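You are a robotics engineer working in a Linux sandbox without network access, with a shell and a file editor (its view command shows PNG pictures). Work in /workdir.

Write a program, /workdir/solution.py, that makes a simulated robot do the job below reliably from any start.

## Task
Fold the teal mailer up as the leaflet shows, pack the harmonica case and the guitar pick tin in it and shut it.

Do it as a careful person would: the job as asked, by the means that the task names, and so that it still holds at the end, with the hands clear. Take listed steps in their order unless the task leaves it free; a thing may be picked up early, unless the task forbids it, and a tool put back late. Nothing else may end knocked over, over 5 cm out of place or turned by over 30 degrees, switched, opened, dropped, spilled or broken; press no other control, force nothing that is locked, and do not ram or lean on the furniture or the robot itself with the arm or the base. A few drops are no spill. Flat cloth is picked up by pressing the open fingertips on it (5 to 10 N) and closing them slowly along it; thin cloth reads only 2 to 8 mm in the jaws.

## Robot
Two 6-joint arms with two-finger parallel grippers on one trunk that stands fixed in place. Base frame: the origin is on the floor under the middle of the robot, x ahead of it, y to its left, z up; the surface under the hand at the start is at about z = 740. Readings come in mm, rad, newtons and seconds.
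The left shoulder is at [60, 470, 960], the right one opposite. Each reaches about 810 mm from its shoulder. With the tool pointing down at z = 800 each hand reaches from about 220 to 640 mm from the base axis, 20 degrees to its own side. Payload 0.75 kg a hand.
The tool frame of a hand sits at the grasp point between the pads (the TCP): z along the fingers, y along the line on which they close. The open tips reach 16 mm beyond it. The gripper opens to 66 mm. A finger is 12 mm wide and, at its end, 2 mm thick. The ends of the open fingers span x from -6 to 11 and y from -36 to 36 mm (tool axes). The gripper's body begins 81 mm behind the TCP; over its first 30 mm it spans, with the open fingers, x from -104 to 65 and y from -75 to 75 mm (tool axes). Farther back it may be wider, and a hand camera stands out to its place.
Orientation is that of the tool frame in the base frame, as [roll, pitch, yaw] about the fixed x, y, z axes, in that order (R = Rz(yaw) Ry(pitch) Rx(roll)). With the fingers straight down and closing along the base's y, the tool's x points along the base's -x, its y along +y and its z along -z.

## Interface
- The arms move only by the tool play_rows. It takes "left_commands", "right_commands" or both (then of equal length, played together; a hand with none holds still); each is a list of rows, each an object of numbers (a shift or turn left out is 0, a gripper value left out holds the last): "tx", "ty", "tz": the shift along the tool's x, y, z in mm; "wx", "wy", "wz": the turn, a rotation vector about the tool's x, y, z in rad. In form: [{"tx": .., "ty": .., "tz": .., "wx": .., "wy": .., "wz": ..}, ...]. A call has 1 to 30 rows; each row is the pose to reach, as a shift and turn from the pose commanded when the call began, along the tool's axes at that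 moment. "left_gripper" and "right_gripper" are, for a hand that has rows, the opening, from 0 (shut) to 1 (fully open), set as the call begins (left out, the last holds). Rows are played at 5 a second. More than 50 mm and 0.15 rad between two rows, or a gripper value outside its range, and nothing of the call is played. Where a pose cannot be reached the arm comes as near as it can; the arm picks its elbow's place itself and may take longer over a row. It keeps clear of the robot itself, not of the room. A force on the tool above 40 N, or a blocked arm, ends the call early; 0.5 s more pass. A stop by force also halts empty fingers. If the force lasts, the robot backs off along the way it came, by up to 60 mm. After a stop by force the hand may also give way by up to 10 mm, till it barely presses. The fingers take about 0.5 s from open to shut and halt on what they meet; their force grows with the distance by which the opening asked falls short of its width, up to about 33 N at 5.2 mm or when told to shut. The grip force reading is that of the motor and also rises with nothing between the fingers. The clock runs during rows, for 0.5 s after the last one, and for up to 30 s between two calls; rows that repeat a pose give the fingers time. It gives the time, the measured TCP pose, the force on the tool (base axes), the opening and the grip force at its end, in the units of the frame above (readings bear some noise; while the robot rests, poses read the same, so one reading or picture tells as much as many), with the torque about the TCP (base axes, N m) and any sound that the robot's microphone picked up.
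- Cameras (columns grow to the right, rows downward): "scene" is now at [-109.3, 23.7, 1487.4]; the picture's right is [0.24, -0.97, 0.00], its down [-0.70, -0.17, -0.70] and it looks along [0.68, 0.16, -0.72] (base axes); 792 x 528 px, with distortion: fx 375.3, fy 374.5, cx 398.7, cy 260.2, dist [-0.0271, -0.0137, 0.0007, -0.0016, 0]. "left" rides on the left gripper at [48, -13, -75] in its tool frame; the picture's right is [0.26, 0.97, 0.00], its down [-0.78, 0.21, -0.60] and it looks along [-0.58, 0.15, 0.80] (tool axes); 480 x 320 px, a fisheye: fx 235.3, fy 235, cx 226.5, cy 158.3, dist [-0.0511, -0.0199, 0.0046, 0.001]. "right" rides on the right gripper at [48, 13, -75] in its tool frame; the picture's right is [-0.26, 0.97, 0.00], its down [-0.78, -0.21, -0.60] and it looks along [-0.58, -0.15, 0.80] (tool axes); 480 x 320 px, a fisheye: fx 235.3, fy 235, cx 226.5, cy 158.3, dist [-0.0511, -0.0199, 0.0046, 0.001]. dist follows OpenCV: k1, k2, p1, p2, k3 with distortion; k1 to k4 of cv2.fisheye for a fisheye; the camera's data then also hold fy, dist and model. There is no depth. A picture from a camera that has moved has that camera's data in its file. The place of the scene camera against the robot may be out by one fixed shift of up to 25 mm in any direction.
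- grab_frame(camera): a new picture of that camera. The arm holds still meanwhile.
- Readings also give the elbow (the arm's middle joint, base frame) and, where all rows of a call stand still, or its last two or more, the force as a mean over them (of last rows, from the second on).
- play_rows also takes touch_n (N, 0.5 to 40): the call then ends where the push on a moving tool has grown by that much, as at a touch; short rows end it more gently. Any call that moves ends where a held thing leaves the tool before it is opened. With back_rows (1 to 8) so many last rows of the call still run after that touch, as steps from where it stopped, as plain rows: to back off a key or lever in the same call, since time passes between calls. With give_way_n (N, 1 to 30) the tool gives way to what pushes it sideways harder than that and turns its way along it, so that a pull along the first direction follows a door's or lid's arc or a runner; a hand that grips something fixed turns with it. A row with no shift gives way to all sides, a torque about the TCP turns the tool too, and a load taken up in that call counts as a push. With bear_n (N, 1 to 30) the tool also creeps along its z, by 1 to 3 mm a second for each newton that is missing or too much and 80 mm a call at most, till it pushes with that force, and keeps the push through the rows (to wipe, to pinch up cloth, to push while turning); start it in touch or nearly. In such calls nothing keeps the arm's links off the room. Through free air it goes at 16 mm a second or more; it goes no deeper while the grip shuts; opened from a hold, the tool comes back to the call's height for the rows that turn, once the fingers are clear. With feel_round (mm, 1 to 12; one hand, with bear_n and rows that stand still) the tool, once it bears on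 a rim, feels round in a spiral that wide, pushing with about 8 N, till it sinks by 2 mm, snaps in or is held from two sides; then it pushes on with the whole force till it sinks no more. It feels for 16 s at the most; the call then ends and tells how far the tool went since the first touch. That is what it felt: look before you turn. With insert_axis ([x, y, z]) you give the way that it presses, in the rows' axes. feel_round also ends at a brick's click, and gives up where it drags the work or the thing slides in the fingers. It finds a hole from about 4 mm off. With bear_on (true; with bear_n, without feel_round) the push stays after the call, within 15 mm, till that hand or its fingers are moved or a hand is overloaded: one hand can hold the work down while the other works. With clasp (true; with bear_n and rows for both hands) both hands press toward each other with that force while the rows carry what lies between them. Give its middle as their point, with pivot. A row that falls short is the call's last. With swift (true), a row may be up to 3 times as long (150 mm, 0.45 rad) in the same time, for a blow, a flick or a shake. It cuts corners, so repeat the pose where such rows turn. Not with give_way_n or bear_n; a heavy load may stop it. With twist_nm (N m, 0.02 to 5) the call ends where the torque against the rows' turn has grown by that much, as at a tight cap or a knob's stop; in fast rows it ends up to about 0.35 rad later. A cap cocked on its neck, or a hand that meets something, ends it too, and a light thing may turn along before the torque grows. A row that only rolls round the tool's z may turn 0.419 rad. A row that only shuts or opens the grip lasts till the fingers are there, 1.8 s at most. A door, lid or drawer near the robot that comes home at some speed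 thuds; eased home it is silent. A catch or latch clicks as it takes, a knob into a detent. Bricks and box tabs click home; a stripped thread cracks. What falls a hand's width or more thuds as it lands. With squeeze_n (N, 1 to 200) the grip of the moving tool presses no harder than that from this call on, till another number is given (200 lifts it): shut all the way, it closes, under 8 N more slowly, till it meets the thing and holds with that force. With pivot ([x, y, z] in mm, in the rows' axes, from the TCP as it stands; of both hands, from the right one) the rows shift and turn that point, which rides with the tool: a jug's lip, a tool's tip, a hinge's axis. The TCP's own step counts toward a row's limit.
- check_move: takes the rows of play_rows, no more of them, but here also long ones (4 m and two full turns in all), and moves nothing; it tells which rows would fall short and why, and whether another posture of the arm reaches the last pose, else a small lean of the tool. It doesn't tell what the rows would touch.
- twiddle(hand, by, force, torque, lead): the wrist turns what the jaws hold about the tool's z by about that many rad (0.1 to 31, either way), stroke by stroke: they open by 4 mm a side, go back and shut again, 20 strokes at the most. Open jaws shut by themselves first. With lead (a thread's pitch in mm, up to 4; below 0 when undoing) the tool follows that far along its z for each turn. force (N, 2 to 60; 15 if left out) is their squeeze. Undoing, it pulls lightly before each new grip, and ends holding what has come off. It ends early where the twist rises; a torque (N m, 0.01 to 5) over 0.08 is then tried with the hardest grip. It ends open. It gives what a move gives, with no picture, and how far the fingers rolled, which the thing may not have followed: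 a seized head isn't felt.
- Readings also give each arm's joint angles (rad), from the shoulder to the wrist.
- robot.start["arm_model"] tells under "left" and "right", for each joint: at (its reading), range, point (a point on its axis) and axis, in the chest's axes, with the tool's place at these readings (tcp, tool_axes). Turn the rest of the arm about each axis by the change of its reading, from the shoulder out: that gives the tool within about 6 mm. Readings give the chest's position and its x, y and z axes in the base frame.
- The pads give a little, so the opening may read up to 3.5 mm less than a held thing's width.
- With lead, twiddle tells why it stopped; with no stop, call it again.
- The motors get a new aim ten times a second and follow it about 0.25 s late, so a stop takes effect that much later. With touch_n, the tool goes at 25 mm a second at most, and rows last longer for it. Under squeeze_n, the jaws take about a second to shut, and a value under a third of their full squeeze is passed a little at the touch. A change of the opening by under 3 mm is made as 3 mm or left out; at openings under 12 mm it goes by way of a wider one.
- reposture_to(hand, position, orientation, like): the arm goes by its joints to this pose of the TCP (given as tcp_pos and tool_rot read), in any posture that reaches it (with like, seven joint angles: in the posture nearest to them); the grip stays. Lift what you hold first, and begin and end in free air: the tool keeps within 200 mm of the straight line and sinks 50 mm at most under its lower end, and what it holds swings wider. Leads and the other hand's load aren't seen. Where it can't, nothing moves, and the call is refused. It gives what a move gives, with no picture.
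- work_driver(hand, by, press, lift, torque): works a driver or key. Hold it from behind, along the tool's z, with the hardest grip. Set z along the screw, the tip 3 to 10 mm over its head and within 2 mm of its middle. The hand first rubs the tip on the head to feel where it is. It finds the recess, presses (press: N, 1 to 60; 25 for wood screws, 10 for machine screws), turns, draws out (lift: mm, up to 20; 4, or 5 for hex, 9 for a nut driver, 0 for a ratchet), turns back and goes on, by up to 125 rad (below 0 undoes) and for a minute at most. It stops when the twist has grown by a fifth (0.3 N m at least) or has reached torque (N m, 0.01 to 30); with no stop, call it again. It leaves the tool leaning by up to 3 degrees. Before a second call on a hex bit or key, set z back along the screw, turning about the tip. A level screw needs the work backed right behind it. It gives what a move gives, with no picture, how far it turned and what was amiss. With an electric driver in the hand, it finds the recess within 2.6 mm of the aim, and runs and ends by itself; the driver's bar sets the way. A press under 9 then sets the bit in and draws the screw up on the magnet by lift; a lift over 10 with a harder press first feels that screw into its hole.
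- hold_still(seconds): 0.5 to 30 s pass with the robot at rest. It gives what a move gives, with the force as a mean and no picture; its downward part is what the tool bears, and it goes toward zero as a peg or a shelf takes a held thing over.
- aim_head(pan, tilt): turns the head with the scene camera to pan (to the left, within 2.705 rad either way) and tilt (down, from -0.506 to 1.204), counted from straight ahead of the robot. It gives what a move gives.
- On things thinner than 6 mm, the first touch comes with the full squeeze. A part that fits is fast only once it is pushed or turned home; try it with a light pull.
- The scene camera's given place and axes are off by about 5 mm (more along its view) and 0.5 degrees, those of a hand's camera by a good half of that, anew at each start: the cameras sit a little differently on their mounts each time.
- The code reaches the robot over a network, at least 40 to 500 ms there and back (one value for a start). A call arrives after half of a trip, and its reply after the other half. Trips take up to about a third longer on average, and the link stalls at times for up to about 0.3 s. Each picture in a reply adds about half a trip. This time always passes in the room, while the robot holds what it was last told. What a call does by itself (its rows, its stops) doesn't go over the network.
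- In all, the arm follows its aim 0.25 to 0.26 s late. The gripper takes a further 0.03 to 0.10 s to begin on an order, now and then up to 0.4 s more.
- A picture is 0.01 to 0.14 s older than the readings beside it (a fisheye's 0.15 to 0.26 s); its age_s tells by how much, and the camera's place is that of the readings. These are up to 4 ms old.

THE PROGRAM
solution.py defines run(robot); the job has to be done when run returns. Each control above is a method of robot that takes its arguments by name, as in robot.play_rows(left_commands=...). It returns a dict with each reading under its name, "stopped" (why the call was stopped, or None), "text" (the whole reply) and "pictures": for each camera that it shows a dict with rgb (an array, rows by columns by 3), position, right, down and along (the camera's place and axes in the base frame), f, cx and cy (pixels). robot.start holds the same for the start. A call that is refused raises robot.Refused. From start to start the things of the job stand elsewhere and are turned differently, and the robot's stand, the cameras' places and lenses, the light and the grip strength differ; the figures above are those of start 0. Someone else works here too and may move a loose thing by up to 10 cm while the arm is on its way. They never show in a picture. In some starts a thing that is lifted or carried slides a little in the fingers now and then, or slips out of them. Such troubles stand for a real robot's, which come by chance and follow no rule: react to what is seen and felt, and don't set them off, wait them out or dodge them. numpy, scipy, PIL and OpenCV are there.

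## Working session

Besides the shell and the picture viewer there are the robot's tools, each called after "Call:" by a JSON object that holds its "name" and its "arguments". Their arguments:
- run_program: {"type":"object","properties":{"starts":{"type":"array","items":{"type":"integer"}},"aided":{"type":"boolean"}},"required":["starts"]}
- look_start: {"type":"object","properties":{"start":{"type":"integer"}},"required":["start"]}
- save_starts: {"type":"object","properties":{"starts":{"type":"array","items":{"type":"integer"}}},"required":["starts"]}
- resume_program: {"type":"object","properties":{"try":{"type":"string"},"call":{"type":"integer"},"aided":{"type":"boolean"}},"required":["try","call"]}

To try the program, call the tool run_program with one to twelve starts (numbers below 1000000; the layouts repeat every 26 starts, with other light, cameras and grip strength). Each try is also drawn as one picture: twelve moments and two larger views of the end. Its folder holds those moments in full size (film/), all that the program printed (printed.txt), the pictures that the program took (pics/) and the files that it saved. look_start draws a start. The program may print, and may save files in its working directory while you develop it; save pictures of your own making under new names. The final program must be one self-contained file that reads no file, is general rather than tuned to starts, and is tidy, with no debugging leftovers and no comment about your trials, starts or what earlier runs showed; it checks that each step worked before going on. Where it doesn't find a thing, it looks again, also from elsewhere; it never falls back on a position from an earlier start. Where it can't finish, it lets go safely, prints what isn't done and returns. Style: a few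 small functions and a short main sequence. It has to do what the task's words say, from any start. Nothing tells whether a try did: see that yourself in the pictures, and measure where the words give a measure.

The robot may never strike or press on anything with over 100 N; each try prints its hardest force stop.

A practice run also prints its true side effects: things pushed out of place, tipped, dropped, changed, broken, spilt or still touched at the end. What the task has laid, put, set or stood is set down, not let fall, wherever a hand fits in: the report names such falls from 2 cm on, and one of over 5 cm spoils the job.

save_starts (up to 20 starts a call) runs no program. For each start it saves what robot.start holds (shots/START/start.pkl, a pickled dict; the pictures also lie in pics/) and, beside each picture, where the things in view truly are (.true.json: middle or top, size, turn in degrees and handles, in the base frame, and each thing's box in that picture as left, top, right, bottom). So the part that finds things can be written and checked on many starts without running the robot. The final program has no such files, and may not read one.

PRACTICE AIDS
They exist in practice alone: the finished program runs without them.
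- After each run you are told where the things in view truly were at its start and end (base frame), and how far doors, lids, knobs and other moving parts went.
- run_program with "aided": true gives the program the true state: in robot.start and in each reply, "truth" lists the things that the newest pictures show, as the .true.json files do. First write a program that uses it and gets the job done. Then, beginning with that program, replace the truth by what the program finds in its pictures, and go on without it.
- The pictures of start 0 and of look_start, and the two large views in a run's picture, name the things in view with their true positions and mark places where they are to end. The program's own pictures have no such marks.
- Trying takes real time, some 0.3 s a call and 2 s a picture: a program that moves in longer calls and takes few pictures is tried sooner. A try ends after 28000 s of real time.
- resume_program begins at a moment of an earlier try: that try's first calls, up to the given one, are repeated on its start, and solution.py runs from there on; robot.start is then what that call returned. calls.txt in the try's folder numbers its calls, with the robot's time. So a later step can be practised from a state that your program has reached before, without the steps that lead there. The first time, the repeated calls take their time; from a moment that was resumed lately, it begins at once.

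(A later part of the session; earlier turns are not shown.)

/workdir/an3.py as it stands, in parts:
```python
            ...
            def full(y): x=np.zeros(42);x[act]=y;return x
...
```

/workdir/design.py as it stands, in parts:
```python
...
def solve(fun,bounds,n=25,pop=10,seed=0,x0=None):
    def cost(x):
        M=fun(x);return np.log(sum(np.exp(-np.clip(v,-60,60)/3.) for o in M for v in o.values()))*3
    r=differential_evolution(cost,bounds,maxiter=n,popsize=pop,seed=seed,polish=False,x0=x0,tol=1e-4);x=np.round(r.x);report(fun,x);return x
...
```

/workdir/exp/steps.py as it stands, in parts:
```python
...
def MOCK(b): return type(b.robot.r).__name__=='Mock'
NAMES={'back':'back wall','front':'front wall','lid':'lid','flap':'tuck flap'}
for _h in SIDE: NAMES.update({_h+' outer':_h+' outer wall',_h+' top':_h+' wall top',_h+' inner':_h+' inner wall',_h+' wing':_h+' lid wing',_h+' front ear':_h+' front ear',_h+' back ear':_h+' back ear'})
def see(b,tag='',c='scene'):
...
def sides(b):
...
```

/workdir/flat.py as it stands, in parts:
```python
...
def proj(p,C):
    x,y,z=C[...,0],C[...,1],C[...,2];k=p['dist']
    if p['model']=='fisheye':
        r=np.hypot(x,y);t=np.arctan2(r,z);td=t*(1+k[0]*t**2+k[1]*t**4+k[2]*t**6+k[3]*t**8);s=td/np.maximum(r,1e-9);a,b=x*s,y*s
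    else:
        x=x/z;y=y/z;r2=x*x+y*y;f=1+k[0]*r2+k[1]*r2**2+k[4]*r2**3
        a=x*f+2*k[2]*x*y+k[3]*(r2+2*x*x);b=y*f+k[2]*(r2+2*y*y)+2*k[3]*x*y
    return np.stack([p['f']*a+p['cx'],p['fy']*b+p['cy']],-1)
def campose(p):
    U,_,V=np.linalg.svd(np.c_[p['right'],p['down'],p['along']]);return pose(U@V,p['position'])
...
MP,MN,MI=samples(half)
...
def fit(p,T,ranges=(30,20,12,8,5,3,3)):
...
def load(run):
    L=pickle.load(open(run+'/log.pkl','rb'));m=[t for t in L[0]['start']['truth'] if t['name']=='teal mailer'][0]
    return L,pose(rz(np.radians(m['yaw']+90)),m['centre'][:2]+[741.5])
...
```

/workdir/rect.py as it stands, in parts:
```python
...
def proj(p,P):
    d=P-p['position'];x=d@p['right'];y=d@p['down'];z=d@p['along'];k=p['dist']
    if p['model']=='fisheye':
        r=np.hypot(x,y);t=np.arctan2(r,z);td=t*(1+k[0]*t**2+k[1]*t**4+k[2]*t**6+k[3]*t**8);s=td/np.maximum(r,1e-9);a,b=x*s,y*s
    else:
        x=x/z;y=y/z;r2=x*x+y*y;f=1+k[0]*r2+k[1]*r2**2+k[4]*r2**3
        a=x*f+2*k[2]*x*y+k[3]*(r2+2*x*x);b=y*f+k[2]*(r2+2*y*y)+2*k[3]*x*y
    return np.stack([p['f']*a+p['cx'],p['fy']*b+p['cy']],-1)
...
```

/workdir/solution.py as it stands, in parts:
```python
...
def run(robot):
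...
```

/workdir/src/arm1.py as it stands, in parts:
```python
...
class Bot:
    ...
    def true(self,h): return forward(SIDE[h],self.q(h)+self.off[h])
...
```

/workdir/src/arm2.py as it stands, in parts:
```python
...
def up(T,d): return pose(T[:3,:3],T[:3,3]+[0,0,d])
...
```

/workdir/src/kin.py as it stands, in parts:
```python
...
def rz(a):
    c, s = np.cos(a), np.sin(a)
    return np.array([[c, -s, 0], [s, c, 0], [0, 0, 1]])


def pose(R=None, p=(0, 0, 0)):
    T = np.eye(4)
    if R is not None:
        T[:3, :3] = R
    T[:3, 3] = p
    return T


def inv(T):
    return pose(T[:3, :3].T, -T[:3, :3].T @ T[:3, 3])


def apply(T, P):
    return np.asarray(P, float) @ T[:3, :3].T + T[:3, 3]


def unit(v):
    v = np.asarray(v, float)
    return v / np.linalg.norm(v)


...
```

View /workdir/v/a.png

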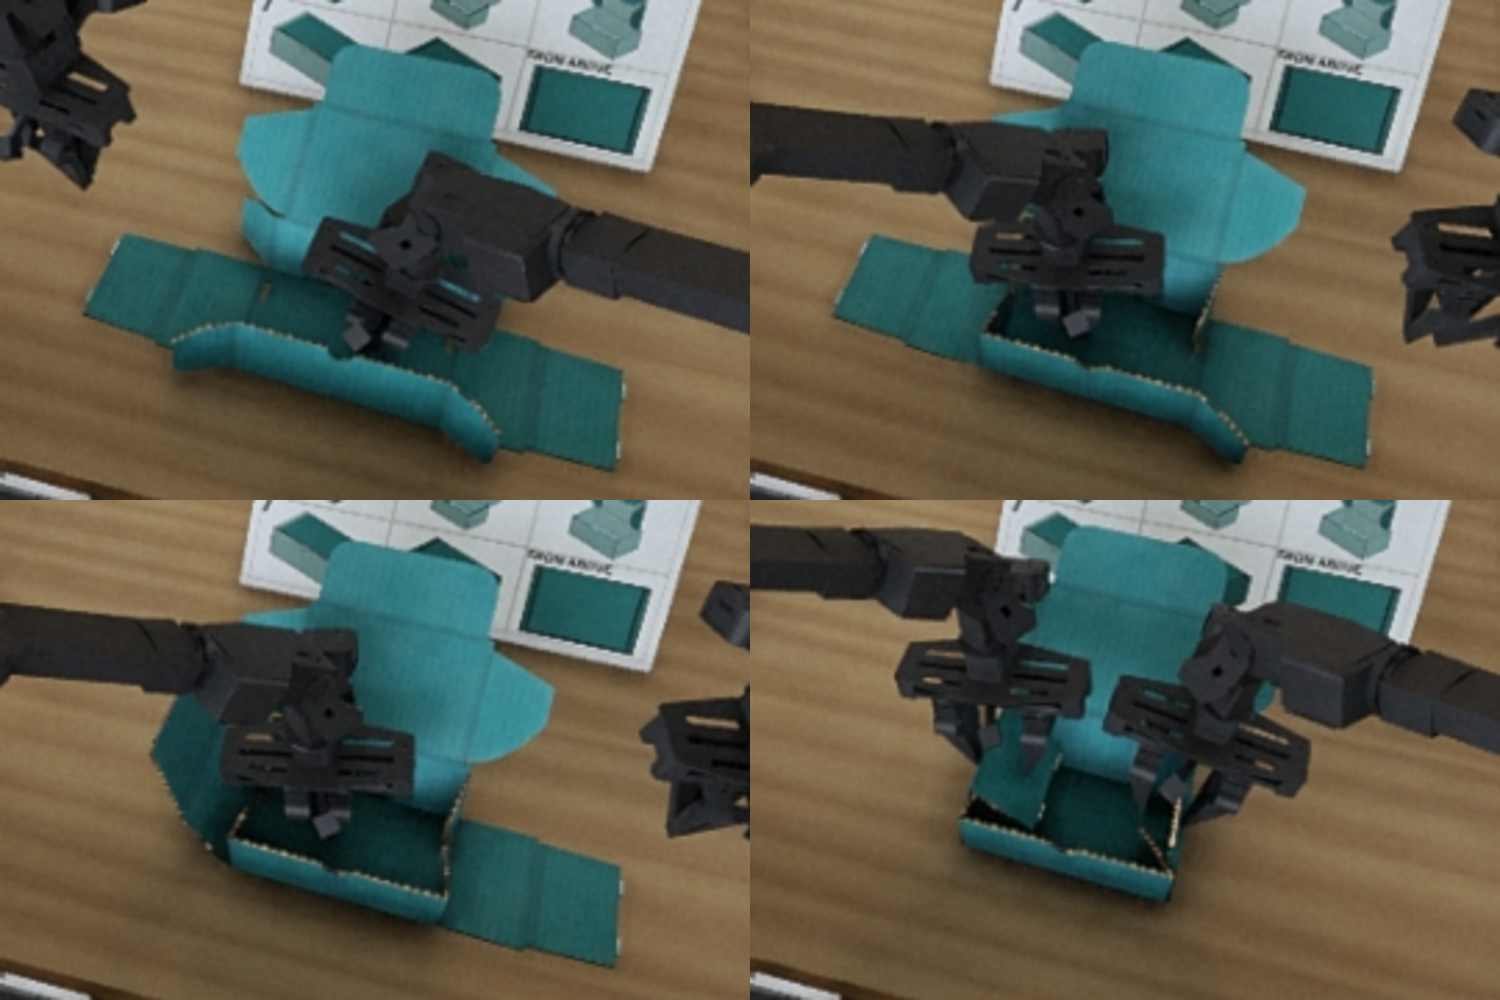

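```bash
cd /workdir && cat > an10.py <<'E'
from flat import *
import json
np.set_printoptions(precision=2)
rows=[];ims=[]
for n in range(26):
    S=pickle.load(open(f'shots/{n}/start.pkl','rb'));t={x['name']:x for x in json.load(open(f'shots/{n}/pics/000_scene.true.json'))['things']}
    m=t['teal mailer'];B=pose(rz(np.radians(m['yaw']+90)),m['centre'][:2]+[741.5])
    for c in('scene','left','right'):
        p=S['pictures'][c];C=campose(p);f=cv2.GaussianBlur(p['rgb'].astype(np.float32),(0,0),1.)
        def col(P):
            q=proj(p,apply(inv(C),P)).round().astype(int);ok=(q>0).all(1)&(q<f.shape[1::-1]).all(1)
            return np.median(f[q[ok,1],q[ok,0]],0) if ok.sum()>3 else np.full(3,np.nan)
        g=np.array([(u,v,0) for u in np.linspace(-1,1,7) for v in np.linspace(-1,1,7)])
        it=lambda k:apply(pose(rz(np.radians(t[k]['yaw'])),np.array(t[k]['centre'])+[0,0,10]),g*np.array(t[k]['size'])*.35)
        rob=np.median(f[-60:-20,300:400].reshape(-1,3),0)
        rows.append([col(apply(B,g*[45,190,0])),col(apply(B,MP+MN*30)),col(it('harmonica case')),col(it('guitar pick tin')),rob])
        if c=='scene':
            o=fit(p,inv(C)@B,(10,8,5,3,3));Bs=C@o[0];d=unit(Bs[:3,3]-C[:3,3]);x=C[:3,3]+d*(741.5-C[2,3])/d[2]
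            print(n,(x-B[:3,3])[:2].round(),*[r.round().astype(int) for r in rows[-1]])
        elif n%3==0 and c=='left': ims.append(p['rgb'])
R=np.array(rows)+6;a=np.log(R[...,0]/R[...,1]);b=np.log(R[...,1]/R[...,2])
for k,sl in (('scene',slice(0,None,3)),('left',slice(1,None,3)),('right',slice(2,None,3))):
  for i,nm in enumerate(['teal','table','red','yellow','plate'][:5 if k=='scene' else 2]): print(k,nm,np.nanpercentile(a[sl,i],[0,10,50,90,100]),np.nanpercentile(b[sl,i],[0,10,50,90,100]))
cv2.imwrite('v/a.png',np.vstack([np.hstack(ims[i:i+3]) for i in(0,3,6)])[...,::-1])
E
python3 an10.py
```

```text
0 [8. 3.] [39 90 89] [120 101  79] [103  51  45] [169 150  58] [41 42 44]
1 [11.  2.] [ 72 132 111] [157 147 100] [157  72  54] [188 161  54] [82 75 66]
2 [-10.  -3.] [34 78 64] [109  83  52] [110  62  40] [144 113  35] [35 32 27]
3 [14.  1.] [ 53 115 100] [156 127  85] [127  67  54] [186 166  60] [54 51 46]
4 [14.  3.] [49 95 80] [133 104  69] [95 37 27] [175 148  46] [155 137 124]
5 [-1.  8.] [41 93 84] [119  98  67] [101  45  34] [147 123  58] [41 40 37]
6 [26.  5.] [ 52 105  92] [115 111  83] [78 43 26] [174 143  43] [68 62 56]
7 [12. -8.] [46 95 81] [128 122  81] [117  61  46] [158 128  38] [97 62 27]
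8 [6. 3.] [ 70 152 142] [168 153 107] [155  85  71] [195 167  61] [97 93 91]
9 [13. -2.] [ 50 108 100] [144 117  86] [116  56  47] [180 153  58] [57 57 57]
10 [ 7. -1.] [43 90 82] [127 101  78] [117  48  38] [147 125  41] [72 68 63]
11 [16. -3.] [ 50 106  93] [145 117  78] [128  52  40] [169 144  56] [50 48 44]
12 [-0.  4.] [ 61 122 105] [166 132  90] [135  67  49] [207 179  71] [61 55 48]
13 [ 13. -12.] [ 49 113 109] [144 127  98] [147  84  70] [143 125  45] [57 60 62]
14 [17.  2.] [ 49 105  87] [141 118  78] [122  50  35] [164 139  47] [164 152 136]
15 [15. 11.] [ 67 141 134] [163 147 114] [142  71  62] [208 192  84] [55 56 56]
16 [19. -0.] [ 60 123 112] [161 142 101] [130  65  51] [193 169  71] [74 72 67]
17 [ 6. -1.] [ 48 105  95] [143 115  80] [139  70  60] [159 137  49] [55 53 51]
18 [ 5. -0.] [ 55 112  98] [162 125  83] [140  73  56] [184 157  52] [61 55 50]
19 [11. -3.] [44 99 88] [139 112  75] [128  66  52] [151 127  43] [50 48 44]
20 [7. 1.] [ 53 107  95] [156 124  87] [141  64  50] [195 163  57] [55 50 47]
21 [14. 11.] [ 71 129 109] [185 147 104] [99 43 30] [208 179  61] [78 69 63]
22 [26. -4.] [45 95 86] [ 64 102  80] [87 42 33] [79 64 38] [78 70 65]
23 [15.  0.] [ 60 125 106] [162 135  91] [120  55  48] [196 176  69] [61 58 50]
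24 [13.  2.] [51 95 78] [138 114  78] [114  49  36] [183 147  53] [53 47 43]
25 [29. -7.] [45 98 90] [ 63 104  88] [83 56 39] [93 71 27] [157 150 146]
scene teal [-0.77 -0.74 -0.69 -0.6  -0.56] [0.01 0.05 0.12 0.17 0.19]
scene table [-0.46  0.04  0.19  0.23  0.26] [0.16 0.23 0.35 0.38 0.43]
scene red [0.37 0.53 0.65 0.83 0.85] [0.11 0.14 0.23 0.31 0.42]
scene yellow [0.08 0.11 0.16 0.21 0.25] [0.47 0.81 0.95 1.07 1.11]
scene plate [-0.04  0.    0.05  0.11  0.41] [-0.04 -0.    0.08  0.13  0.72]
left teal [-0.77 -0.73 -0.67 -0.62 -0.42] [0.01 0.05 0.12 0.18 0.2 ]
left table [-0.66 -0.44  0.11  0.23  0.23] [0.19 0.23 0.3  0.41 0.45]
right teal [-0.78 -0.73 -0.68 -0.57 -0.46] [0.02 0.06 0.13 0.17 0.22]
right table [-0.34 -0.19  0.19  0.25  0.28] [0.22 0.3  0.34 0.39 0.47]
```

View /workdir/v/a.png

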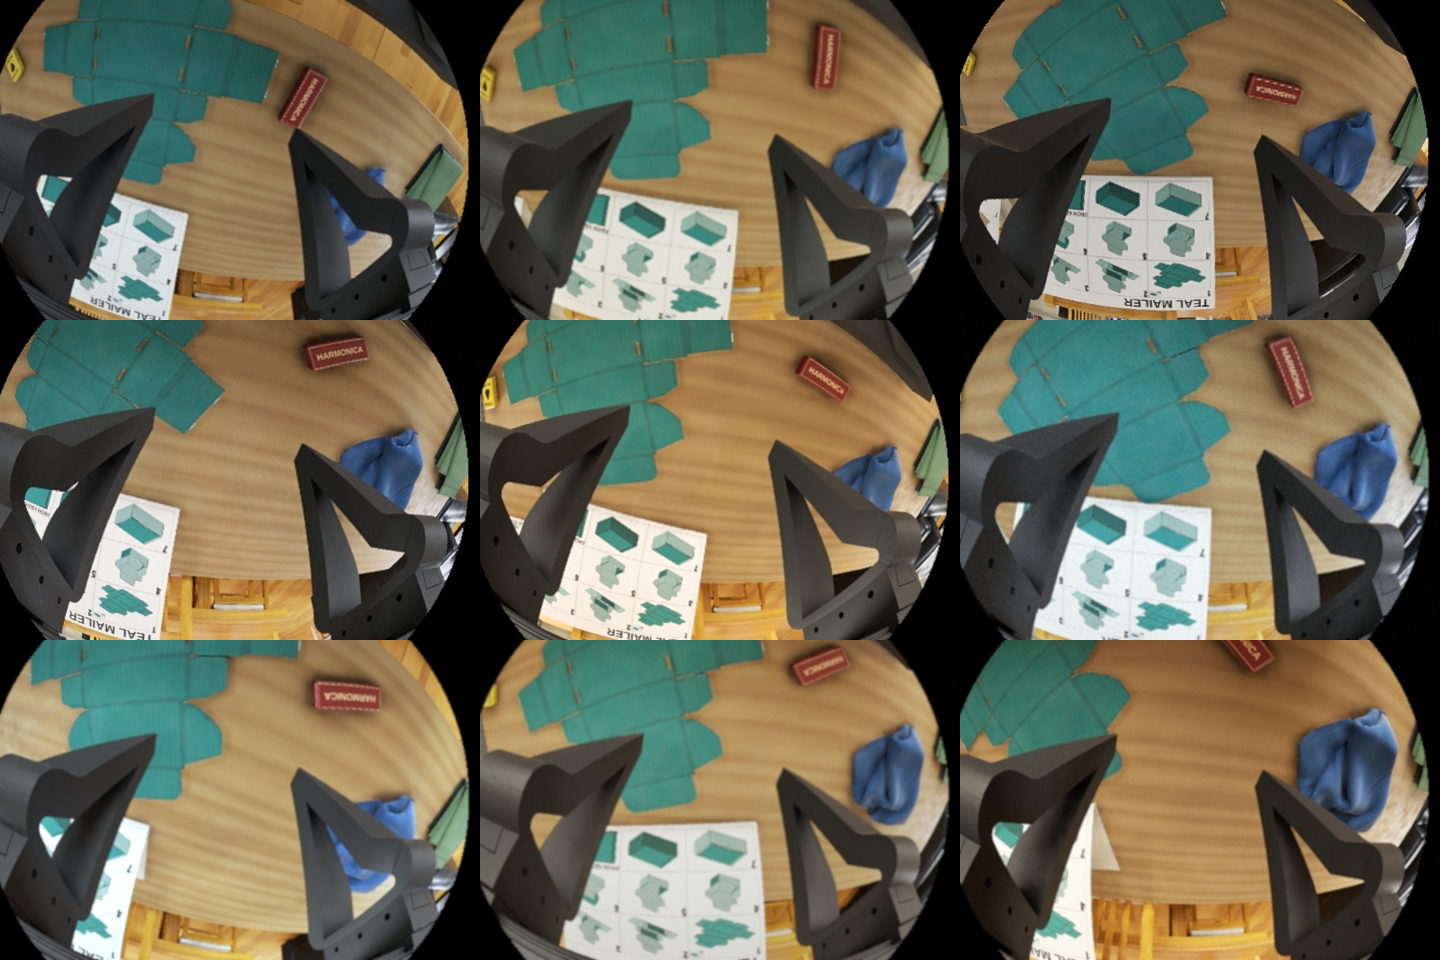

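```bash
cd /workdir && python3 - <<'E'
import pickle,numpy as np,cv2,glob
L=pickle.load(open('runs/004_start0/log.pkl','rb'))
P=[e for e in L if e.get('pic') in('left','right')]
S=pickle.load(open('shots/0/start.pkl','rb'))
a=S['pictures']['scene']['rgb'];b=cv2.imread('runs/039_start0/pics/000_scene.png')[...,::-1];c=cv2.imread(sorted(glob.glob('runs/039_start0/pics/*scene.png'))[1])[...,::-1]
for x in(a,b,c): print(x[345:355,425:440].mean((0,1)),x[290:300,360:380].mean((0,1)),x[470:480,300:400].mean((0,1)))
cr=lambda x:cv2.resize(x[200:420,300:630],(480,320))
cv2.imwrite('v/a.png',np.vstack([np.hstack([cr(a),cr(b),cr(c)]),np.hstack([P[i]['data']['rgb'] for i in(2,9,30)])])[...,::-1])
E
```

```text
[35.12666667 88.10666667 86.53333333] [135.125 109.635  76.   ] [40.386 41.375 43.059]
[35.12666667 88.10666667 86.53333333] [135.125 109.635  76.   ] [40.386 41.375 43.059]
[33.94       85.94       84.29333333] [116.9    95.565  67.54 ] [40.131 40.832 42.578]
```

View /workdir/v/a.png

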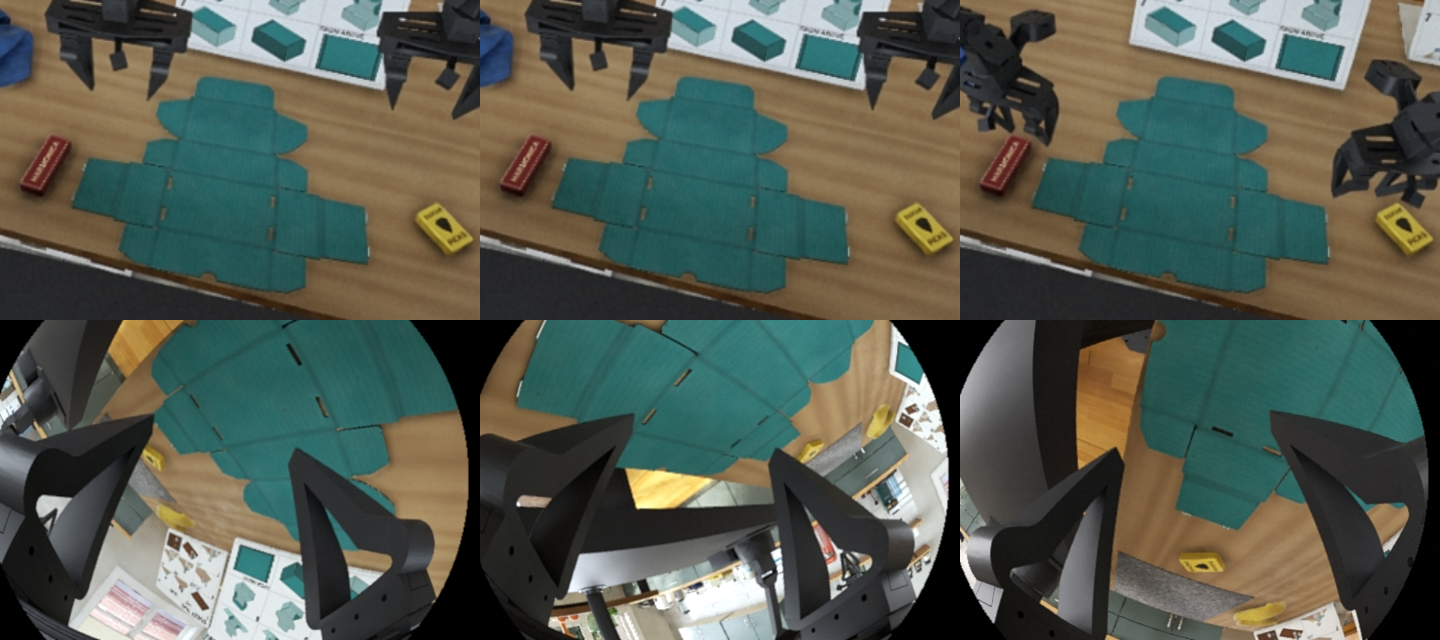

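```bash
mkdir -p /workdir/f && cd /workdir && cat > f/a_kin.py <<'E'
"""Fold the teal mailer, pack the harmonica case and the pick tin, and shut it."""
import cv2
import numpy as np
from scipy.spatial.transform import Rotation

# ---------------------------------------------------------------- geometry (mm)

SIDE = {"left": 1, "right": -1}
OTHER = {"left": "right", "right": "left"}
TABLE = 740.0


def turn(vector):
    return cv2.Rodrigues(np.asarray(vector, float))[0]


def about(axis, angle):
    return turn(angle * np.eye(3)["xyz".index(axis)])


def pose(R=np.eye(3), p=(0, 0, 0)):
    T = np.eye(4)
    T[:3, :3], T[:3, 3] = R, p
    return T


def on_table(x, y, yaw):
    return pose(about("z", yaw), [x, y, TABLE])


def inv(T):
    return pose(T[:3, :3].T, -T[:3, :3].T @ T[:3, 3])


def apply(T, points):
    return np.asarray(points, float) @ T[:3, :3].T + T[:3, 3]


def raised(T, height):
    return pose(p=[0, 0, height]) @ T


def unit(v):
    return v / (np.linalg.norm(v, axis=-1, keepdims=True) + 1e-9)


def twist(A, B):
    """The shift and rotation vector from A to B, along A's axes."""
    D = inv(A) @ B
    return np.r_[D[:3, 3], Rotation.from_matrix(D[:3, :3]).as_rotvec()]


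def moved(T, by):
    return T @ pose(turn(by[3:]), by[:3])


def sind(degrees):
    return np.sin(np.radians(degrees))


def cosd(degrees):
    return np.cos(np.radians(degrees))


def steps(start, end, size=5):
    return np.linspace(start, end, int(abs(end - start) / size) + 2)[1:]


# ---------------------------------------------------------------- arm kinematics

SHOULDER = np.array([60.0, 470.0, 960.0])
UPPER_ARM, UPPER_BEND, FOREARM, HAND = 305.94, 0.1974, 300.0, 199.7
JOINT_RANGE = np.array([[-3.05, -1.81, 0.04, -3.05, -1.83, -3.05], [3.05, 1.22, 3.10, 3.05, 2.19, 3.05]])
TOOL_ON_WRIST = about("y", np.pi / 2)
EASY_WRIST = np.array([0, 0, 0, 0, 0.6, 0])
TIP = np.array([3.0, 0, 16])


def forward(s, q):
    """Tool pose, and the places of shoulder, elbow and wrist, for the arm on side s."""
    shoulder = SHOULDER * [1, s, 1]
    R = about("z", -s * q[0])
    elbow = shoulder + UPPER_ARM * R @ [np.sin(q[1] + UPPER_BEND), 0, np.cos(q[1] + UPPER_BEND)]
    R = R @ about("y", q[1] + q[2] - np.pi / 2)
    wrist = elbow + FOREARM * R[:, 0]
    R = R @ about("x", -s * q[3]) @ about("y", q[4]) @ about("x", -s * q[5])
    return pose(R @ TOOL_ON_WRIST, wrist + HAND * R[:, 0]), shoulder, elbow, wrist


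def inverse(s, T, near):
    """The joint angles closest to `near` that put the tool at T, or None."""
    d = T[:3, 3] - HAND * T[:3, 2] - SHOULDER * [1, s, 1]
    reach = np.linalg.norm(d)
    if not 120 < reach < UPPER_ARM + FOREARM - 1:
        return None
    azimuth = np.arctan2(d[1], d[0])
    lean = np.arccos(d[2] / reach) - np.arccos((UPPER_ARM**2 + reach**2 - FOREARM**2) / (2 * UPPER_ARM * reach))
    bend = np.arccos((reach**2 - UPPER_ARM**2 - FOREARM**2) / (2 * UPPER_ARM * FOREARM))
    M = (about("z", azimuth) @ about("y", lean + bend - np.pi / 2)).T @ T[:3, :3] @ TOOL_ON_WRIST.T
    postures = [np.array([-s * azimuth, lean - UPPER_BEND, bend + UPPER_BEND,
                          -s * np.arctan2(flip * M[1, 0], -flip * M[2, 0]), flip * np.arccos(np.clip(M[0, 0], -1, 1)),
                          -s * np.arctan2(flip * M[0, 1], flip * M[0, 2])]) for flip in (1, -1)]
    q = min(postures, key=lambda q: np.abs(q - near).sum())
    return q if (JOINT_RANGE[0] < q).all() and (q < JOINT_RANGE[1]).all() else None


def jacobian(s, q, point):
    """How a point of the tool moves with each joint."""
    T, shoulder, elbow, wrist = forward(s, q)
    across, fore = about("z", -s * q[0])[:, 1], unit(wrist - elbow)
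    axes = [[0, 0, -s], across, across, -s * fore, turn(-s * q[3] * fore) @ across, -s * T[:3, 2]]
    return np.cross(axes, apply(T, point) - np.array([shoulder, shoulder, elbow, wrist, wrist, wrist])).T


E
cat > f/b_model.py <<'E'
# ---------------------------------------------------------------- the mailer
# Its frame lies under the middle of the base: u toward the lid, v to the left, z up.
# Crease angles are in degrees, 0 on the flat blank, positive toward the inside.

MID = 1.5  # half the card's thickness


def blank_panels():
    """For each panel: the panel it hangs on, its direction from the crease, the crease's distance, its outline."""
    def whole(half):
        return half + [(u, -v) for u, v in half[::-1]]

    panels = {"base": (None, (0, 0), 0, whole([(-54, 88.3), (54, 88.3)])),
              "front": ("base", (-1, 0), 54, whole([(-107, 4), (-118, 11), (-118, 85), (-54, 85)])),
              "back": ("base", (1, 0), 54, whole([(54, 85), (119, 85)])),
              "lid": ("back", (1, 0), 119, whole([(119, 77), (223.4, 77)])),
              "flap": ("lid", (1, 0), 223.4, whole([(223.4, 72.1), (264, 72.1), (276.5, 66.5), (282, 55)]))}
    ear = [(57.5, 85), (57.5, 134), (101.3, 134), (115.2, 110), (116.4, 85)]
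    for hand, s in SIDE.items():
        for name, parent, crease, outline in (
                ("outer", "base", 88.3, [(-55.5, 88.3), (-55.5, 153.3), (55.5, 153.3), (55.5, 88.3)]),
                ("top", hand + " outer", 153.3, [(-51.3, 153.3), (-51.1, 160), (51.1, 160), (51.3, 153.3)]),
                ("inner", hand + " top", 160, [(-51.1, 160), (-48.6, 224), (48.6, 224), (51.1, 160)]),
                ("back ear", "back", 85, ear),
                ("front ear", "front", 85, [(-u, v) for u, v in ear[::-1]]),
                ("wing", "lid", 77, [(122, 77), (124.5, 86), (141, 112), (166, 132.2), (199.5, 132.2), (218.4, 77)])):
            panels[f"{hand} {name}"] = (parent, (0, s), crease, [(u, s * v) for u, v in outline[::s]])
    return panels


PANELS = blank_panels()
NAMES = list(PANELS)


def folded(angles):
    """For each panel, the move from its place in the flat blank to its place at these crease angles."""
    frames = {"base": np.eye(4)}
    for name in NAMES[1:]:
        parent, (du, dv), crease, _ = PANELS[name]
        R = turn(np.radians(angles.get(name, 0)) * np.array([dv, -du, 0]))
        pivot = np.array([du * crease, dv * crease, MID])
        frames[name] = frames[parent] @ pose(R, pivot - R @ pivot)
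    return frames


class Outline:
    """Sample points along the panels' borders, and which of them show as edges of the teal."""

    def __init__(self):
        self.map = np.full((600, 600), 255, np.uint8)
        rows = []
        for index, name in enumerate(NAMES):
            corners = np.array(PANELS[name][3], float)
            cv2.fillPoly(self.map, [np.round(corners + 300).astype(np.int32)], index)
            for a, b in zip(corners, np.roll(corners, -1, 0)):
                count, (du, dv) = max(1, int(np.linalg.norm(b - a) / 6)), unit(b - a)
                rows += [[*(a + (b - a) * (k + 0.5) / count), MID, -dv, du, 0, index] for k in range(count)]
        rows = np.array(rows)
        self.points, self.outward, self.panel = rows[:, :3], rows[:, 3:6], rows[:, 6].astype(int)
        self.cut = self.panel_at(self.points + 2.5 * self.outward) == 255

    def panel_at(self, points):
        cells = np.clip(points[..., :2] + 300.5, 0, 599).astype(int)
        return self.map[cells[..., 1], cells[..., 0]]

    def place(self, frames, which, points):
        """Where these samples are once their panels are folded."""
        T = np.array(list(frames.values()))[self.panel[which]]
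        return np.einsum("nij,nj->ni", T[:, :3, :3], points) + T[:, :3, 3]

    def depth(self, frames, eye, rays):
        """How far each ray goes until it meets card."""
        nearest = np.full(len(rays), np.inf)
        for index, T in enumerate(frames.values()):
            start, along = apply(inv(T), eye), rays @ T[:3, :3]
            t = (MID - start[2]) / (along[:, 2] + 1e-9)
            hit = (t > 0) & (self.panel_at(start + t[:, None] * along) == index)
            nearest[hit] = np.minimum(nearest[hit], t[hit])
        return nearest

    def seen_from(self, frames, eye):
        """The samples where teal ends against the room or a brown cut edge: index, point, outward way."""
        sight = self.points - np.array([apply(inv(T), eye) for T in frames.values()])[self.panel]
        away = unit(np.cross(np.cross(self.outward, [0, 0, 1]), sight))
        away *= np.sign((away * self.outward).sum(1))[:, None]
        points = self.points + MID * np.where(self.cut[:, None], -np.sign(sight) * [0, 0, 1], away)
        rays, past = (self.place(frames, slice(None), points + gap * away) - eye for gap in (0, 6))
        distance = np.linalg.norm(rays, axis=1)
        shown = self.depth(frames, eye, unit(rays)) > distance - 4
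        behind = self.depth(frames, eye, unit(past))
        brown = self.cut & ((unit(sight) * self.outward).sum(1) < -0.3) & (behind > distance + 12)
        which = np.flatnonzero(shown & (np.isinf(behind) | brown) & (np.abs(unit(sight)[:, 2]) > 0.1))
        return which, points[which], away[which]


OUTLINE = Outline()

E
cat > f/c_vision.py <<'E'

# ---------------------------------------------------------------- seeing

class View:
    """A picture, balanced on the robot's grey, with its camera's lens and place."""

    def __init__(self, picture):
        self.lens = picture
        self.place = pose(Rotation.from_matrix(np.c_[picture["right"], picture["down"], picture["along"]]).as_matrix(),
                          picture["position"])
        rgb = cv2.GaussianBlur(picture["rgb"].astype(np.float32), (0, 0), 0.6) + 6
        low = rgb[-len(rgb) // 3::2, ::2].reshape(-1, 3)
        low = low[(low.min(1) > 20) & (low.max(1) < 1.4 * low.min(1))]
        grey = np.median(low[low[:, 1] <= np.percentile(low[:, 1], 60)], 0)
        self.rgb = rgb * (grey.mean() / grey)
        red, cyan = self.rgb[..., 0], self.rgb[..., 1:].mean(-1)
        teal = np.log(cyan / red)
        not_robot = (teal < -0.12) | (red > 1.8 * grey.mean())
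        self.maps = np.dstack([cyan - red, teal, not_robot]).astype(np.float32)

    def project(self, points):
        """Pixels of points given in the camera's frame; far off the picture where the lens doesn't see them."""
        x, y, z = np.moveaxis(points, -1, 0)
        k, r = self.lens["dist"], np.hypot(x, y) + 1e-9
        angle = np.arctan2(r, z)
        if self.lens["model"] == "fisheye":
            scale = angle * np.polyval([*k[::-1], 1], angle**2) / r
            a, b = x * scale, y * scale
        else:
            x, y, r2 = x / z, y / z, (r / z)**2
            scale = np.polyval([k[4], k[1], k[0], 1], r2)
            a = x * scale + 2 * k[2] * x * y + k[3] * (r2 + 2 * x * x)
            b = y * scale + 2 * k[3] * x * y + k[2] * (r2 + 2 * y * y)
        a = a + 9 * (angle > 1.1)
        return np.stack([self.lens["f"] * a + self.lens["cx"], self.lens["fy"] * b + self.lens["cy"]], -1)

    def sample(self, image, points):
        """The image's values at a 2-D array of base-frame points."""
        return cv2.remap(image, self.project(apply(inv(self.place), points)).astype(np.float32), None, cv2.INTER_LINEAR)

    def edges(self, T, frames, reach):
        """Match the mailer (T: its frame in the camera's) to teal's edges within `reach` mm of its outline.

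        Gives the samples found, their points, edge pixels and normals, and the samples plainly not there.
        """
        which, points, away = OUTLINE.seen_from(frames, inv(T)[:3, 3])
        along = np.cross(OUTLINE.outward[which], [0, 0, 1])
        at, beyond, ahead = (self.project(apply(T, OUTLINE.place(frames, which, points + d))) for d in (0, away, along))
        normal = unit(ahead - at) @ [[0, 1], [-1, 0]]
        scale = (normal * (beyond - at)).sum(1)[:, None]
        normal, reach = normal * np.sign(scale), np.clip(reach * np.abs(scale), 1.5, 1.2 * reach)
        offsets = np.arange(-reach.max() - 3, reach.max() + 3.5, 0.5)
        lines = (at[:, None] + normal[:, None] * offsets[:, None]).astype(np.float32)
        chroma, teal, not_robot = np.moveaxis(cv2.remap(self.maps, lines, None, cv2.INTER_LINEAR), -1, 0)
        edge = (teal[:, :-10] > 0.4) & (teal[:, :-10] - teal[:, 7:-3] > 0.3) & (not_robot[:, 7:-3] + not_robot[:, 10:] > 0.5)
        drop = (chroma[:, 3:-7] - chroma[:, 7:-3]) / (np.abs(chroma[:, :-10]) + 20)
        strength = edge * np.minimum(drop, 0.6 + 0.1 * drop) * (1 - 0.6 * (offsets[5:-5] / reach)**2)
        strength[np.abs(offsets[5:-5]) > reach] = 0
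        found = strength.max(1) > 0.1
        first = strength.argmax(1)[found]
        profile = np.minimum.accumulate(np.take_along_axis(chroma[found], first[:, None] + np.arange(11), 1), 1)
        level = (profile[:, :1] + np.maximum(profile[:, -1:], profile[:, -1:] / 2)) / 2
        crossing = offsets[first] + 0.5 * np.clip((profile[:, :-1] - level) / (1e-6 - np.diff(profile)), 0, 1).sum(1)
        middle = slice(len(offsets) // 2 - 6, len(offsets) // 2 + 7, 12)
        absent = ~found & ((teal[:, middle] > 0.4) | (not_robot[:, middle] > 0.5)).all(1)
        return which[found], points[found], at[found] + normal[found] * crossing[:, None], normal[found], which[absent]


def fit_edges(views, model, x, sigma, reaches):
    """Adjust x, trusted to sigma, until model(x) = (mailer frame in each camera, crease angles) fits the views."""
    def misfit(z):
        places, angles = model(x + z * sigma)
        frames = folded(angles)
        return np.concatenate([((view.project(apply(T, OUTLINE.place(frames, which, points))) - pixels) * normals).sum(1)
                               for view, T, (which, points, pixels, normals, _) in zip(views, places, matches)])

    z = np.zeros(len(x))
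    for reach in reaches:
        places, angles = model(x + z * sigma)
        matches = [view.edges(T, folded(angles), reach) for view, T in zip(views, places)]
        error = misfit(z)
        J = np.stack([(misfit(z + 0.01 * e) - error) / 0.01 for e in np.eye(len(z))], 1)
        J[np.abs(J).max(1) > 1000] = 0
        step, spread = np.zeros(len(z)), 0.4 + reach / 10
        for width in (4, 2, 1, 1):
            weighted = J.T / ((2 * spread)**2 + (2 * (error + J @ step) / width)**2)
            step = -np.linalg.solve(weighted @ J + np.eye(len(z)), weighted @ error + z)
        z += step
    return x + z * sigma


def support(views, place, angles, panels=NAMES, reach=3.5):
    """How many outline samples of these panels the views confirm, and how many they contradict."""
    chosen, frames = np.isin(np.array(NAMES)[OUTLINE.panel], panels), folded(angles)
    matches = [view.edges(inv(view.place) @ on_table(*place), frames, reach) for view in views]
    return np.sum([[chosen[m[0]].sum(), chosen[m[4]].sum()] for m in matches], 0)


def search_mailer(view, angles, yaw):
    """Its rough place (x, y, yaw): where on the table its shape covers the most teal."""
    inner = np.flatnonzero(OUTLINE.panel_at(OUTLINE.points - 5 * OUTLINE.outward) == OUTLINE.panel)[::3]
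    points = OUTLINE.place(folded(angles), inner, (OUTLINE.points - 5 * OUTLINE.outward)[inner])
    is_teal = (view.maps[..., 1] > 0.4) & (np.abs(np.log(view.rgb[..., 1] / view.rgb[..., 2])) < 0.2)
    evidence = cv2.GaussianBlur(np.where(is_teal, 1, -view.maps[..., 2]).astype(np.float32), (0, 0), 2)
    best = np.array([380, 0, yaw])
    for span in ([220, 300, 1.3], [30, 30, 0.2]):
        grid = np.linspace(best - span, best + span, 21)
        shifts = np.array([(x, y, TABLE) for x in grid[:, 0] for y in grid[:, 1]])
        scores = [view.sample(evidence, shifts[:, None] + points @ about("z", a).T).mean(1) for a in grid[:, 2]]
        a, xy = np.unravel_index(np.argmax(scores), np.shape(scores))
        best = np.r_[shifts[xy, :2], grid[a, 2]]
    return best


def fit_mailer(views, place, angles, reaches=(14, 9, 6, 4, 3)):
    """Its exact place and crease angles, from rough ones."""
    def model(x):
        return [inv(view.place) @ on_table(*x[:3]) for view in views], dict(zip(NAMES[1:], x[3:]))

    guess = [angles[name] for name in NAMES[1:]]
    x = fit_edges(views, model, np.r_[place, guess], np.r_[15, 15, 0.1, np.where(np.abs(guess) < 3, 1, 8)], reaches)
    return x[:3], model(x)[1]


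def scan_crease(views, place, angles, name):
    """The angle of one crease that the views support best."""
    panels = [name] + [child for child in NAMES if PANELS[child][0] == name]
    return max(range(-70, 180, 6),
               key=lambda a: support(views, place, {**angles, name: a}, panels) @ [1, -0.7] - abs(a - angles[name]) / 30)


def fit_robot(scene, shots, place):
    """Joint offsets, camera errors and the flat blank's place, from shots (hand, joint angles, view) of it."""
    def model(x):
        blank, arms = on_table(*x[:3]), dict(zip(SIDE, x[9:].reshape(2, 2, 6)))
        cameras = [moved(forward(SIDE[hand], q + arms[hand][0])[0] @ mount, arms[hand][1])
                   for (hand, q, _), mount in zip(shots, mounts)]
        return [inv(C) @ blank for C in [moved(scene.place, x[3:9])] + cameras], {}

    mounts = [inv(forward(SIDE[hand], q)[0]) @ view.place for hand, q, view in shots]
    arm = [0.008, 0.008, 0.008, 0.025, 0.025, 0.025, 2.5, 2.5, 2.5, 0.004, 0.004, 0.004]
    sigma = np.array([20, 20, 0.05] + [12] * 3 + [0.008] * 3 + arm * 2)
    x = fit_edges([scene] + [view for _, _, view in shots], model, np.r_[place, np.zeros(30)], sigma,
                  (50, 35, 20, 12, 7, 4, 3))
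    arms = dict(zip(SIDE, x[9:].reshape(2, 2, 6)))
    return x[:3], {hand: arms[hand][0] for hand in SIDE}, {"scene": x[3:9], **{hand: arms[hand][1] for hand in SIDE}}


def is_red(r, g, b):
    return r > 1.5 * g


def is_yellow(r, g, b):
    return (g > 1.75 * b) & (r < 1.3 * g)


ITEMS = {"harmonica case": (is_red, (108, 40, 22)), "guitar pick tin": (is_yellow, (72, 46, 18))}


def find_item(view, name, floor=TABLE):
    """The item's place (x, y, yaw of its long side), or None: a patch of its colour that has its footprint."""
    coloured, (length, width, height) = ITEMS[name]
    mask = coloured(*np.moveaxis(view.rgb, -1, 0)).astype(np.uint8)
    for patch in cv2.findContours(cv2.morphologyEx(mask, cv2.MORPH_CLOSE, np.ones((3, 3))),
                                  cv2.RETR_EXTERNAL, cv2.CHAIN_APPROX_SIMPLE)[0]:
        cv2.fillPoly(mask, [patch], 1)
    cells = np.dstack(np.meshgrid(np.arange(120, 680), np.arange(-650, 650), floor))
    footprint = np.minimum(*(view.sample(mask.astype(np.float32), cells + [0, 0, z]) for z in (2, height))) > 0.5
    matches = []
    for patch in cv2.findContours(footprint.astype(np.uint8), cv2.RETR_EXTERNAL, cv2.CHAIN_APPROX_SIMPLE)[0]:
        (x, y), sides, degrees = cv2.minAreaRect(patch)
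        misfit = max(abs(max(sides) - length), abs(min(sides) - width))
        if misfit < 10 and cv2.contourArea(patch) > 0.65 * length * width:
            matches.append((misfit, x + 120, y - 650, np.radians(degrees + 90 * (sides[0] < sides[1]))))
    return np.array(min(matches)[1:]) if matches else None


E
cat > vt.py <<'E'
import pickle,json,sys,time,glob
for f in('a_kin','b_model','c_vision'): exec(open(f'/workdir/f/{f}.py').read())
np.set_printoptions(suppress=True,linewidth=220,precision=1)
TN={'back':'back wall','front':'front wall','lid':'lid','flap':'tuck flap'}
for _h in SIDE: TN.update({_h+' outer':_h+' outer wall',_h+' top':_h+' wall top',_h+' inner':_h+' inner wall',_h+' wing':_h+' lid wing',_h+' front ear':_h+' front ear',_h+' back ear':_h+' back ear'})
def tplace(T,name='teal mailer'):
    m=[t for t in T if t['name']==name]
    return np.r_[m[0]['centre'][:2],np.radians(m[0]['yaw']+90)] if m else None
def tangles(T): return {k:t['now'] for t in T for k,n in TN.items() if t['name']=='teal mailer '+n}
def dp(a,b,per=360): d=a-b;d[2]=(np.degrees(d[2])+per/2)%per-per/2;return d
def draw(view,place,angles,z=3,crop=None):
    T=inv(view.place)@on_table(*place);fr=folded(angles);im=cv2.resize(view.lens['rgb'],None,fx=z,fy=z,interpolation=cv2.INTER_CUBIC)
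    w,p,_=OUTLINE.seen_from(fr,inv(T)[:3,3]);m=view.edges(T,fr,3.5);Q=view.project(apply(T,OUTLINE.place(fr,w,p)))
    for i,x in zip(w,Q): cv2.circle(im,tuple(map(int,((x+.5)*z).clip(-9,9999))),2 if z>2 else 1,(255,255,0) if i in m[0] else (255,0,0) if i in m[4] else (0,0,255),-1)
    if crop:
        c=view.project(apply(T,[40,0,30]))*z;x,y=np.clip(c-np.array(crop)/2,0,np.array(im.shape[1::-1])-crop).astype(int);im=im[y:y+crop[1],x:x+crop[0]]
    return im
def sheet(ims,n=3):
    ims=list(ims)+[ims[0]*0]*(-len(ims)%n);cv2.imwrite('/workdir/v/a.png',np.vstack([np.hstack(ims[i:i+n]) for i in range(0,len(ims),n)])[...,::-1])
FLAT=dict.fromkeys(NAMES[1:],0)
E
cat > t1.py <<'E'
from vt import *
for n in range(26):
    S=pickle.load(open(f'shots/{n}/start.pkl','rb'));T=json.load(open(f'shots/{n}/pics/000_scene.true.json'))['things'];t0=time.time()
    V={c:View(p) for c,p in S['pictures'].items()};p0=search_mailer(V['scene'],{},0);t1=time.time()
    shots=[(h,np.delete(S[h+'_joint angles'],2),V[h]) for h in SIDE]
    p,off,cam=fit_robot(V['scene'],shots,p0);V['scene'].place=moved(V['scene'].place,cam['scene']);t2=time.time()
    it=[find_item(V['scene'],k) for k in ITEMS]
    print(n,dp(p0,tplace(T)),dp(p,tplace(T)),support([V['scene']],p,{}),*[None if i is None else dp(i,tplace(T,k),180)-dp(p,tplace(T)) for i,k in zip(it,ITEMS)],'%.1f %.1f %.1f'%(t1-t0,t2-t1,time.time()-t2))
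for run in('004_start0','004_start5'):
    L=pickle.load(open(f'runs/{run}/log.pkl','rb'));S=L[0]['start'];sc=View(pickle.load(open(f'shots/{run[-1]}/start.pkl','rb'))['pictures']['scene']);p0=search_mailer(sc,{},0)
    shots=[(e['pic'],inverse(SIDE[e['pic']],pose(Rotation.from_euler('xyz',e['read'][e['pic']+'_tool_rot']).as_matrix(),e['read'][e['pic']+'_tcp_pos']),np.delete(e['read'][e['pic']+'_joint angles'],2)),View(e['data'])) for e in L if e.get('pic') in SIDE]
    for sub in(shots,shots[::3],shots[1::3],shots[2::3]):
        t=time.time();p,off,cam=fit_robot(sc,sub,p0);print(len(sub),dp(p,tplace(S['truth'])),*[off[h]*1e3 for h in SIDE],*[cam[h][:3] for h in cam],'%.1f'%(time.time()-t))
E
python3 t1.py
```

```text
0 [9.  2.  0.1] [ 0.8 -0.4  0.2] [267   0] [-1.4  0.1 -0.1] [-0.6  0.3  1. ] 0.4 0.2 0.2
1 [12.  3.  1.] [-4.3  6.1  0.5] [183   0] [-1.7  0.9 -0.7] [1.3 1.7 0.1] 0.3 0.2 0.2
2 [-13.   -5.   -0.4] [-1.1 -0.7 -0.6] [204   0] [-0.1  1.5  1. ] [ 6.7 -2.5  6.5] 0.3 0.2 0.2
3 [14.   3.  -0.1] [ 8.9 -5.6  1.1] [234   0] [-5.8 -0.5 -1.3] [4.  0.9 1.4] 0.3 0.2 0.2
4 [16.   0.   0.4] [-3.6  1.5 -0.9] [235   1] [ 5.4  0.6 -0.9] [-7.4 -3.1  0.7] 0.3 0.2 0.2
5 [ 0.  9. -1.] [-2.4  1.5 -0.9] [244   0] [ 2.4  1.  -1.1] [-4.7 -1.1  0.3] 0.3 0.2 0.2
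6 [27.   8.   0.4] [2.1 4.3 0.3] [231   2] [-1.8  1.5  0.6] [-2.7 -1.7  0.9] 0.3 0.2 0.2
7 [13.  -9.   0.1] [-1.6 -0.4 -0.3] [246   2] [ 4.2  0.1 -0.2] [-1.8  0.7  2. ] 0.3 0.2 0.2
8 [5.  1.  0.5] [-1.4 -0.2  0.4] [235   0] [-3.3 -0.5  0.7] [ 4.9 -1.5 -0.6] 0.3 0.2 0.2
9 [13.  -3.   0.4] [4.2 0.8 0.3] [223   1] [-1.2  0.3  0.6] [ 1.2 -0.1 -0.6] 0.3 0.2 0.2
10 [ 7.  -1.   0.4] [-0.8 -1.1  1. ] [192   0] [-4.5  1.5  0.7] [ 0.5 -0.4 -4.2] 0.3 0.2 0.2
11 [17.  -1.  -0.9] [ 1.5 -3.8  0.2] [268   1] [-3.1 -0.8  0.2] [0.2 0.4 1.8] 0.3 0.2 0.2
12 [-3.   4.   0.2] [-4.  -3.9 -0.3] [216   0] [-0.   0.8  0.4] [-3.3  3.  -0.6] 0.3 0.2 0.2
13 [ 15.  -12.    0.8] [ 8.2 10.6  0.7] [215   0] [-1.4  0.6  0.4] [ 0.3  0.9 -1.8] 0.3 0.2 0.2
14 [18.   3.   0.9] [ 0.4 -1.7  0.6] [252   0] [-2.3  0.7 -1.2] [ 3.3  1.  -3.5] 0.3 0.2 0.2
15 [16.  12.  -0.9] [ 1.1  3.4 -0.4] [265   1] [0.4 2.9 0.7] [-4.5 -1.2  1.9] 0.3 0.2 0.2
16 [21.  -1.   0.4] [ 8.6 -2.5  0.3] [235   0] [-2.4 -0.4 -0.9] [-2.5  2.5  2.4] 0.2 0.2 0.2
17 [ 6.  -2.   0.3] [-0.6  4.4 -0.2] [216   2] [ 0.6  1.1 -0.6] [-1.3 -0.1  0.8] 0.3 0.2 0.2
18 [ 5.   2.  -0.5] [-0.4 -2.9 -0.2] [213   1] [-2.2  0.2  0.5] [3.4 0.2 2.3] 0.3 0.2 0.2
19 [12.  -3.   0.4] [-0.5 -1.3  0.7] [231   0] [-4.1  1.2  0.3] [ 3.  -0.1  2.3] 0.3 0.2 0.2
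20 [ 8.   0.  -0.7] [ 0.2 -1.7  0.2] [254   2] [ 0.2 -1.7  0.1] [ 2.4 -1.1  1.6] 0.3 0.2 0.2
21 [14.  12.   0.8] [-0.1 -3.8  0.6] [256   1] [-3.1  0.2  0.4] [1.5 0.9 1.6] 0.3 0.2 0.2
22 [29.  -4.   0.4] [ 0.1 -3.5 -0.6] [215   0] [ 4.1 -1.5  0.3] [-0.3 -1.6  1.6] 0.3 0.2 0.2
23 [16.   0.  -0.3] [-5.6  4.3 -0.1] [220   1] None [-2.9  2.6 -0.4] 0.2 0.2 0.2
24 [14.   1.   0.4] [0.3 2.6 0.1] [244   1] [-6.   0.4 -0.1] [ 3.7 -0.6 -2.1] 0.2 0.2 0.2
25 [29.  -9.  -0.3] [6.1 9.1 0.1] [254   0] [-2.   1.8  0.8] [ 0.4  1.4 -0.9] 0.2 0.2 0.2Traceback (most recent call last):
  File "/workdir/t1.py", line 13, in <module>
    t=time.time();p,off,cam=fit_robot(sc,sub,p0);print(len(sub),dp(p,tplace(S['truth'])),*[off[h]*1e3 for h in SIDE],*[cam[h][:3] for h in cam],'%.1f'%(time.time()-t))
                            ~~~~~~~~~^^^^^^^^^^^
  File "<string>", line 140, in fit_robot
  File "<string>", line 82, in forward
TypeError: 'NoneType' object is not subscriptable
```

```bash
cd /workdir && sed -i 's/^for n in range(26):/JOINT_RANGE*=1.1\nfor n in range(0):/' t1.py && python3 t1.py
```

```text
44 [-1.8 -1.3  0. ] [  5.3  -7.9   7.9   5.1 -10.4  11.3] [  7.1  -5.1   8.  -20.7   0.2  16.1] [-0.2  3.8  0.6] [ 1.3  1.4 -3.6] [-3.8  0.6  3.1] 2.5
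15 [-2.1 -0.2  0. ] [  4.   -9.9  11.1   5.5 -10.3  11.1] [  8.5  -2.5   4.8 -20.3   0.1  16.9] [-1.   3.8  0.6] [ 0.9  1.4 -3.8] [-3.8  0.8  2.9] 0.9
15 [-1.9 -1.4  0. ] [  5.9  -7.    6.8   4.9 -10.3  12.3] [  6.6  -3.7   6.8 -20.3  -0.2  16.2] [-0.2  3.8  0.6] [ 1.2  1.2 -3.8] [-3.8  0.7  2.6] 0.9
14 [-1.5 -1.7  0. ] [  4.8  -9.    7.9   6.2 -10.7  10.2] [  6.6  -5.5   8.4 -21.    0.6  15.4] [0.4 3.7 0.8] [ 1.4  1.6 -2.9] [-3.3  0.8  3. ] 0.8
44 [-5.5  0.2 -0.5] [ 14.4   3.6  -0.4 -43.7  16.4  48.3] [-4.6 -4.9  5.3  5.4 18.9 37.3] [ 6.2  8.6 13.5] [ 1.1  0.4 -1. ] [2.8 0.6 3.1] 2.5
15 [-5.3  0.9 -0.5] [ 14.8   4.8  -0.9 -44.7  16.4  50.4] [-4.  -6.   5.1  4.8 18.7 37.2] [ 5.7  8.4 13.6] [ 0.9  0.8 -1.5] [ 2.6 -0.2  3.4] 0.9
15 [-5.7 -0.  -0.6] [ 14.6   2.2   1.1 -43.5  16.1  46.1] [-5.1 -4.2  5.   6.5 20.1 38.4] [ 6.3  8.8 13.3] [ 1.4  0.5 -0.7] [3.  0.9 3. ] 0.9
14 [-4.6 -0.1 -0.6] [ 13.3   4.1  -2.3 -43.4  16.7  46.6] [-6.2 -0.2  0.4  5.3 20.5 36.4] [ 6.4  8.  14. ] [ 1.3  0.4 -0.6] [2.5 1.1 2.2] 0.8
```

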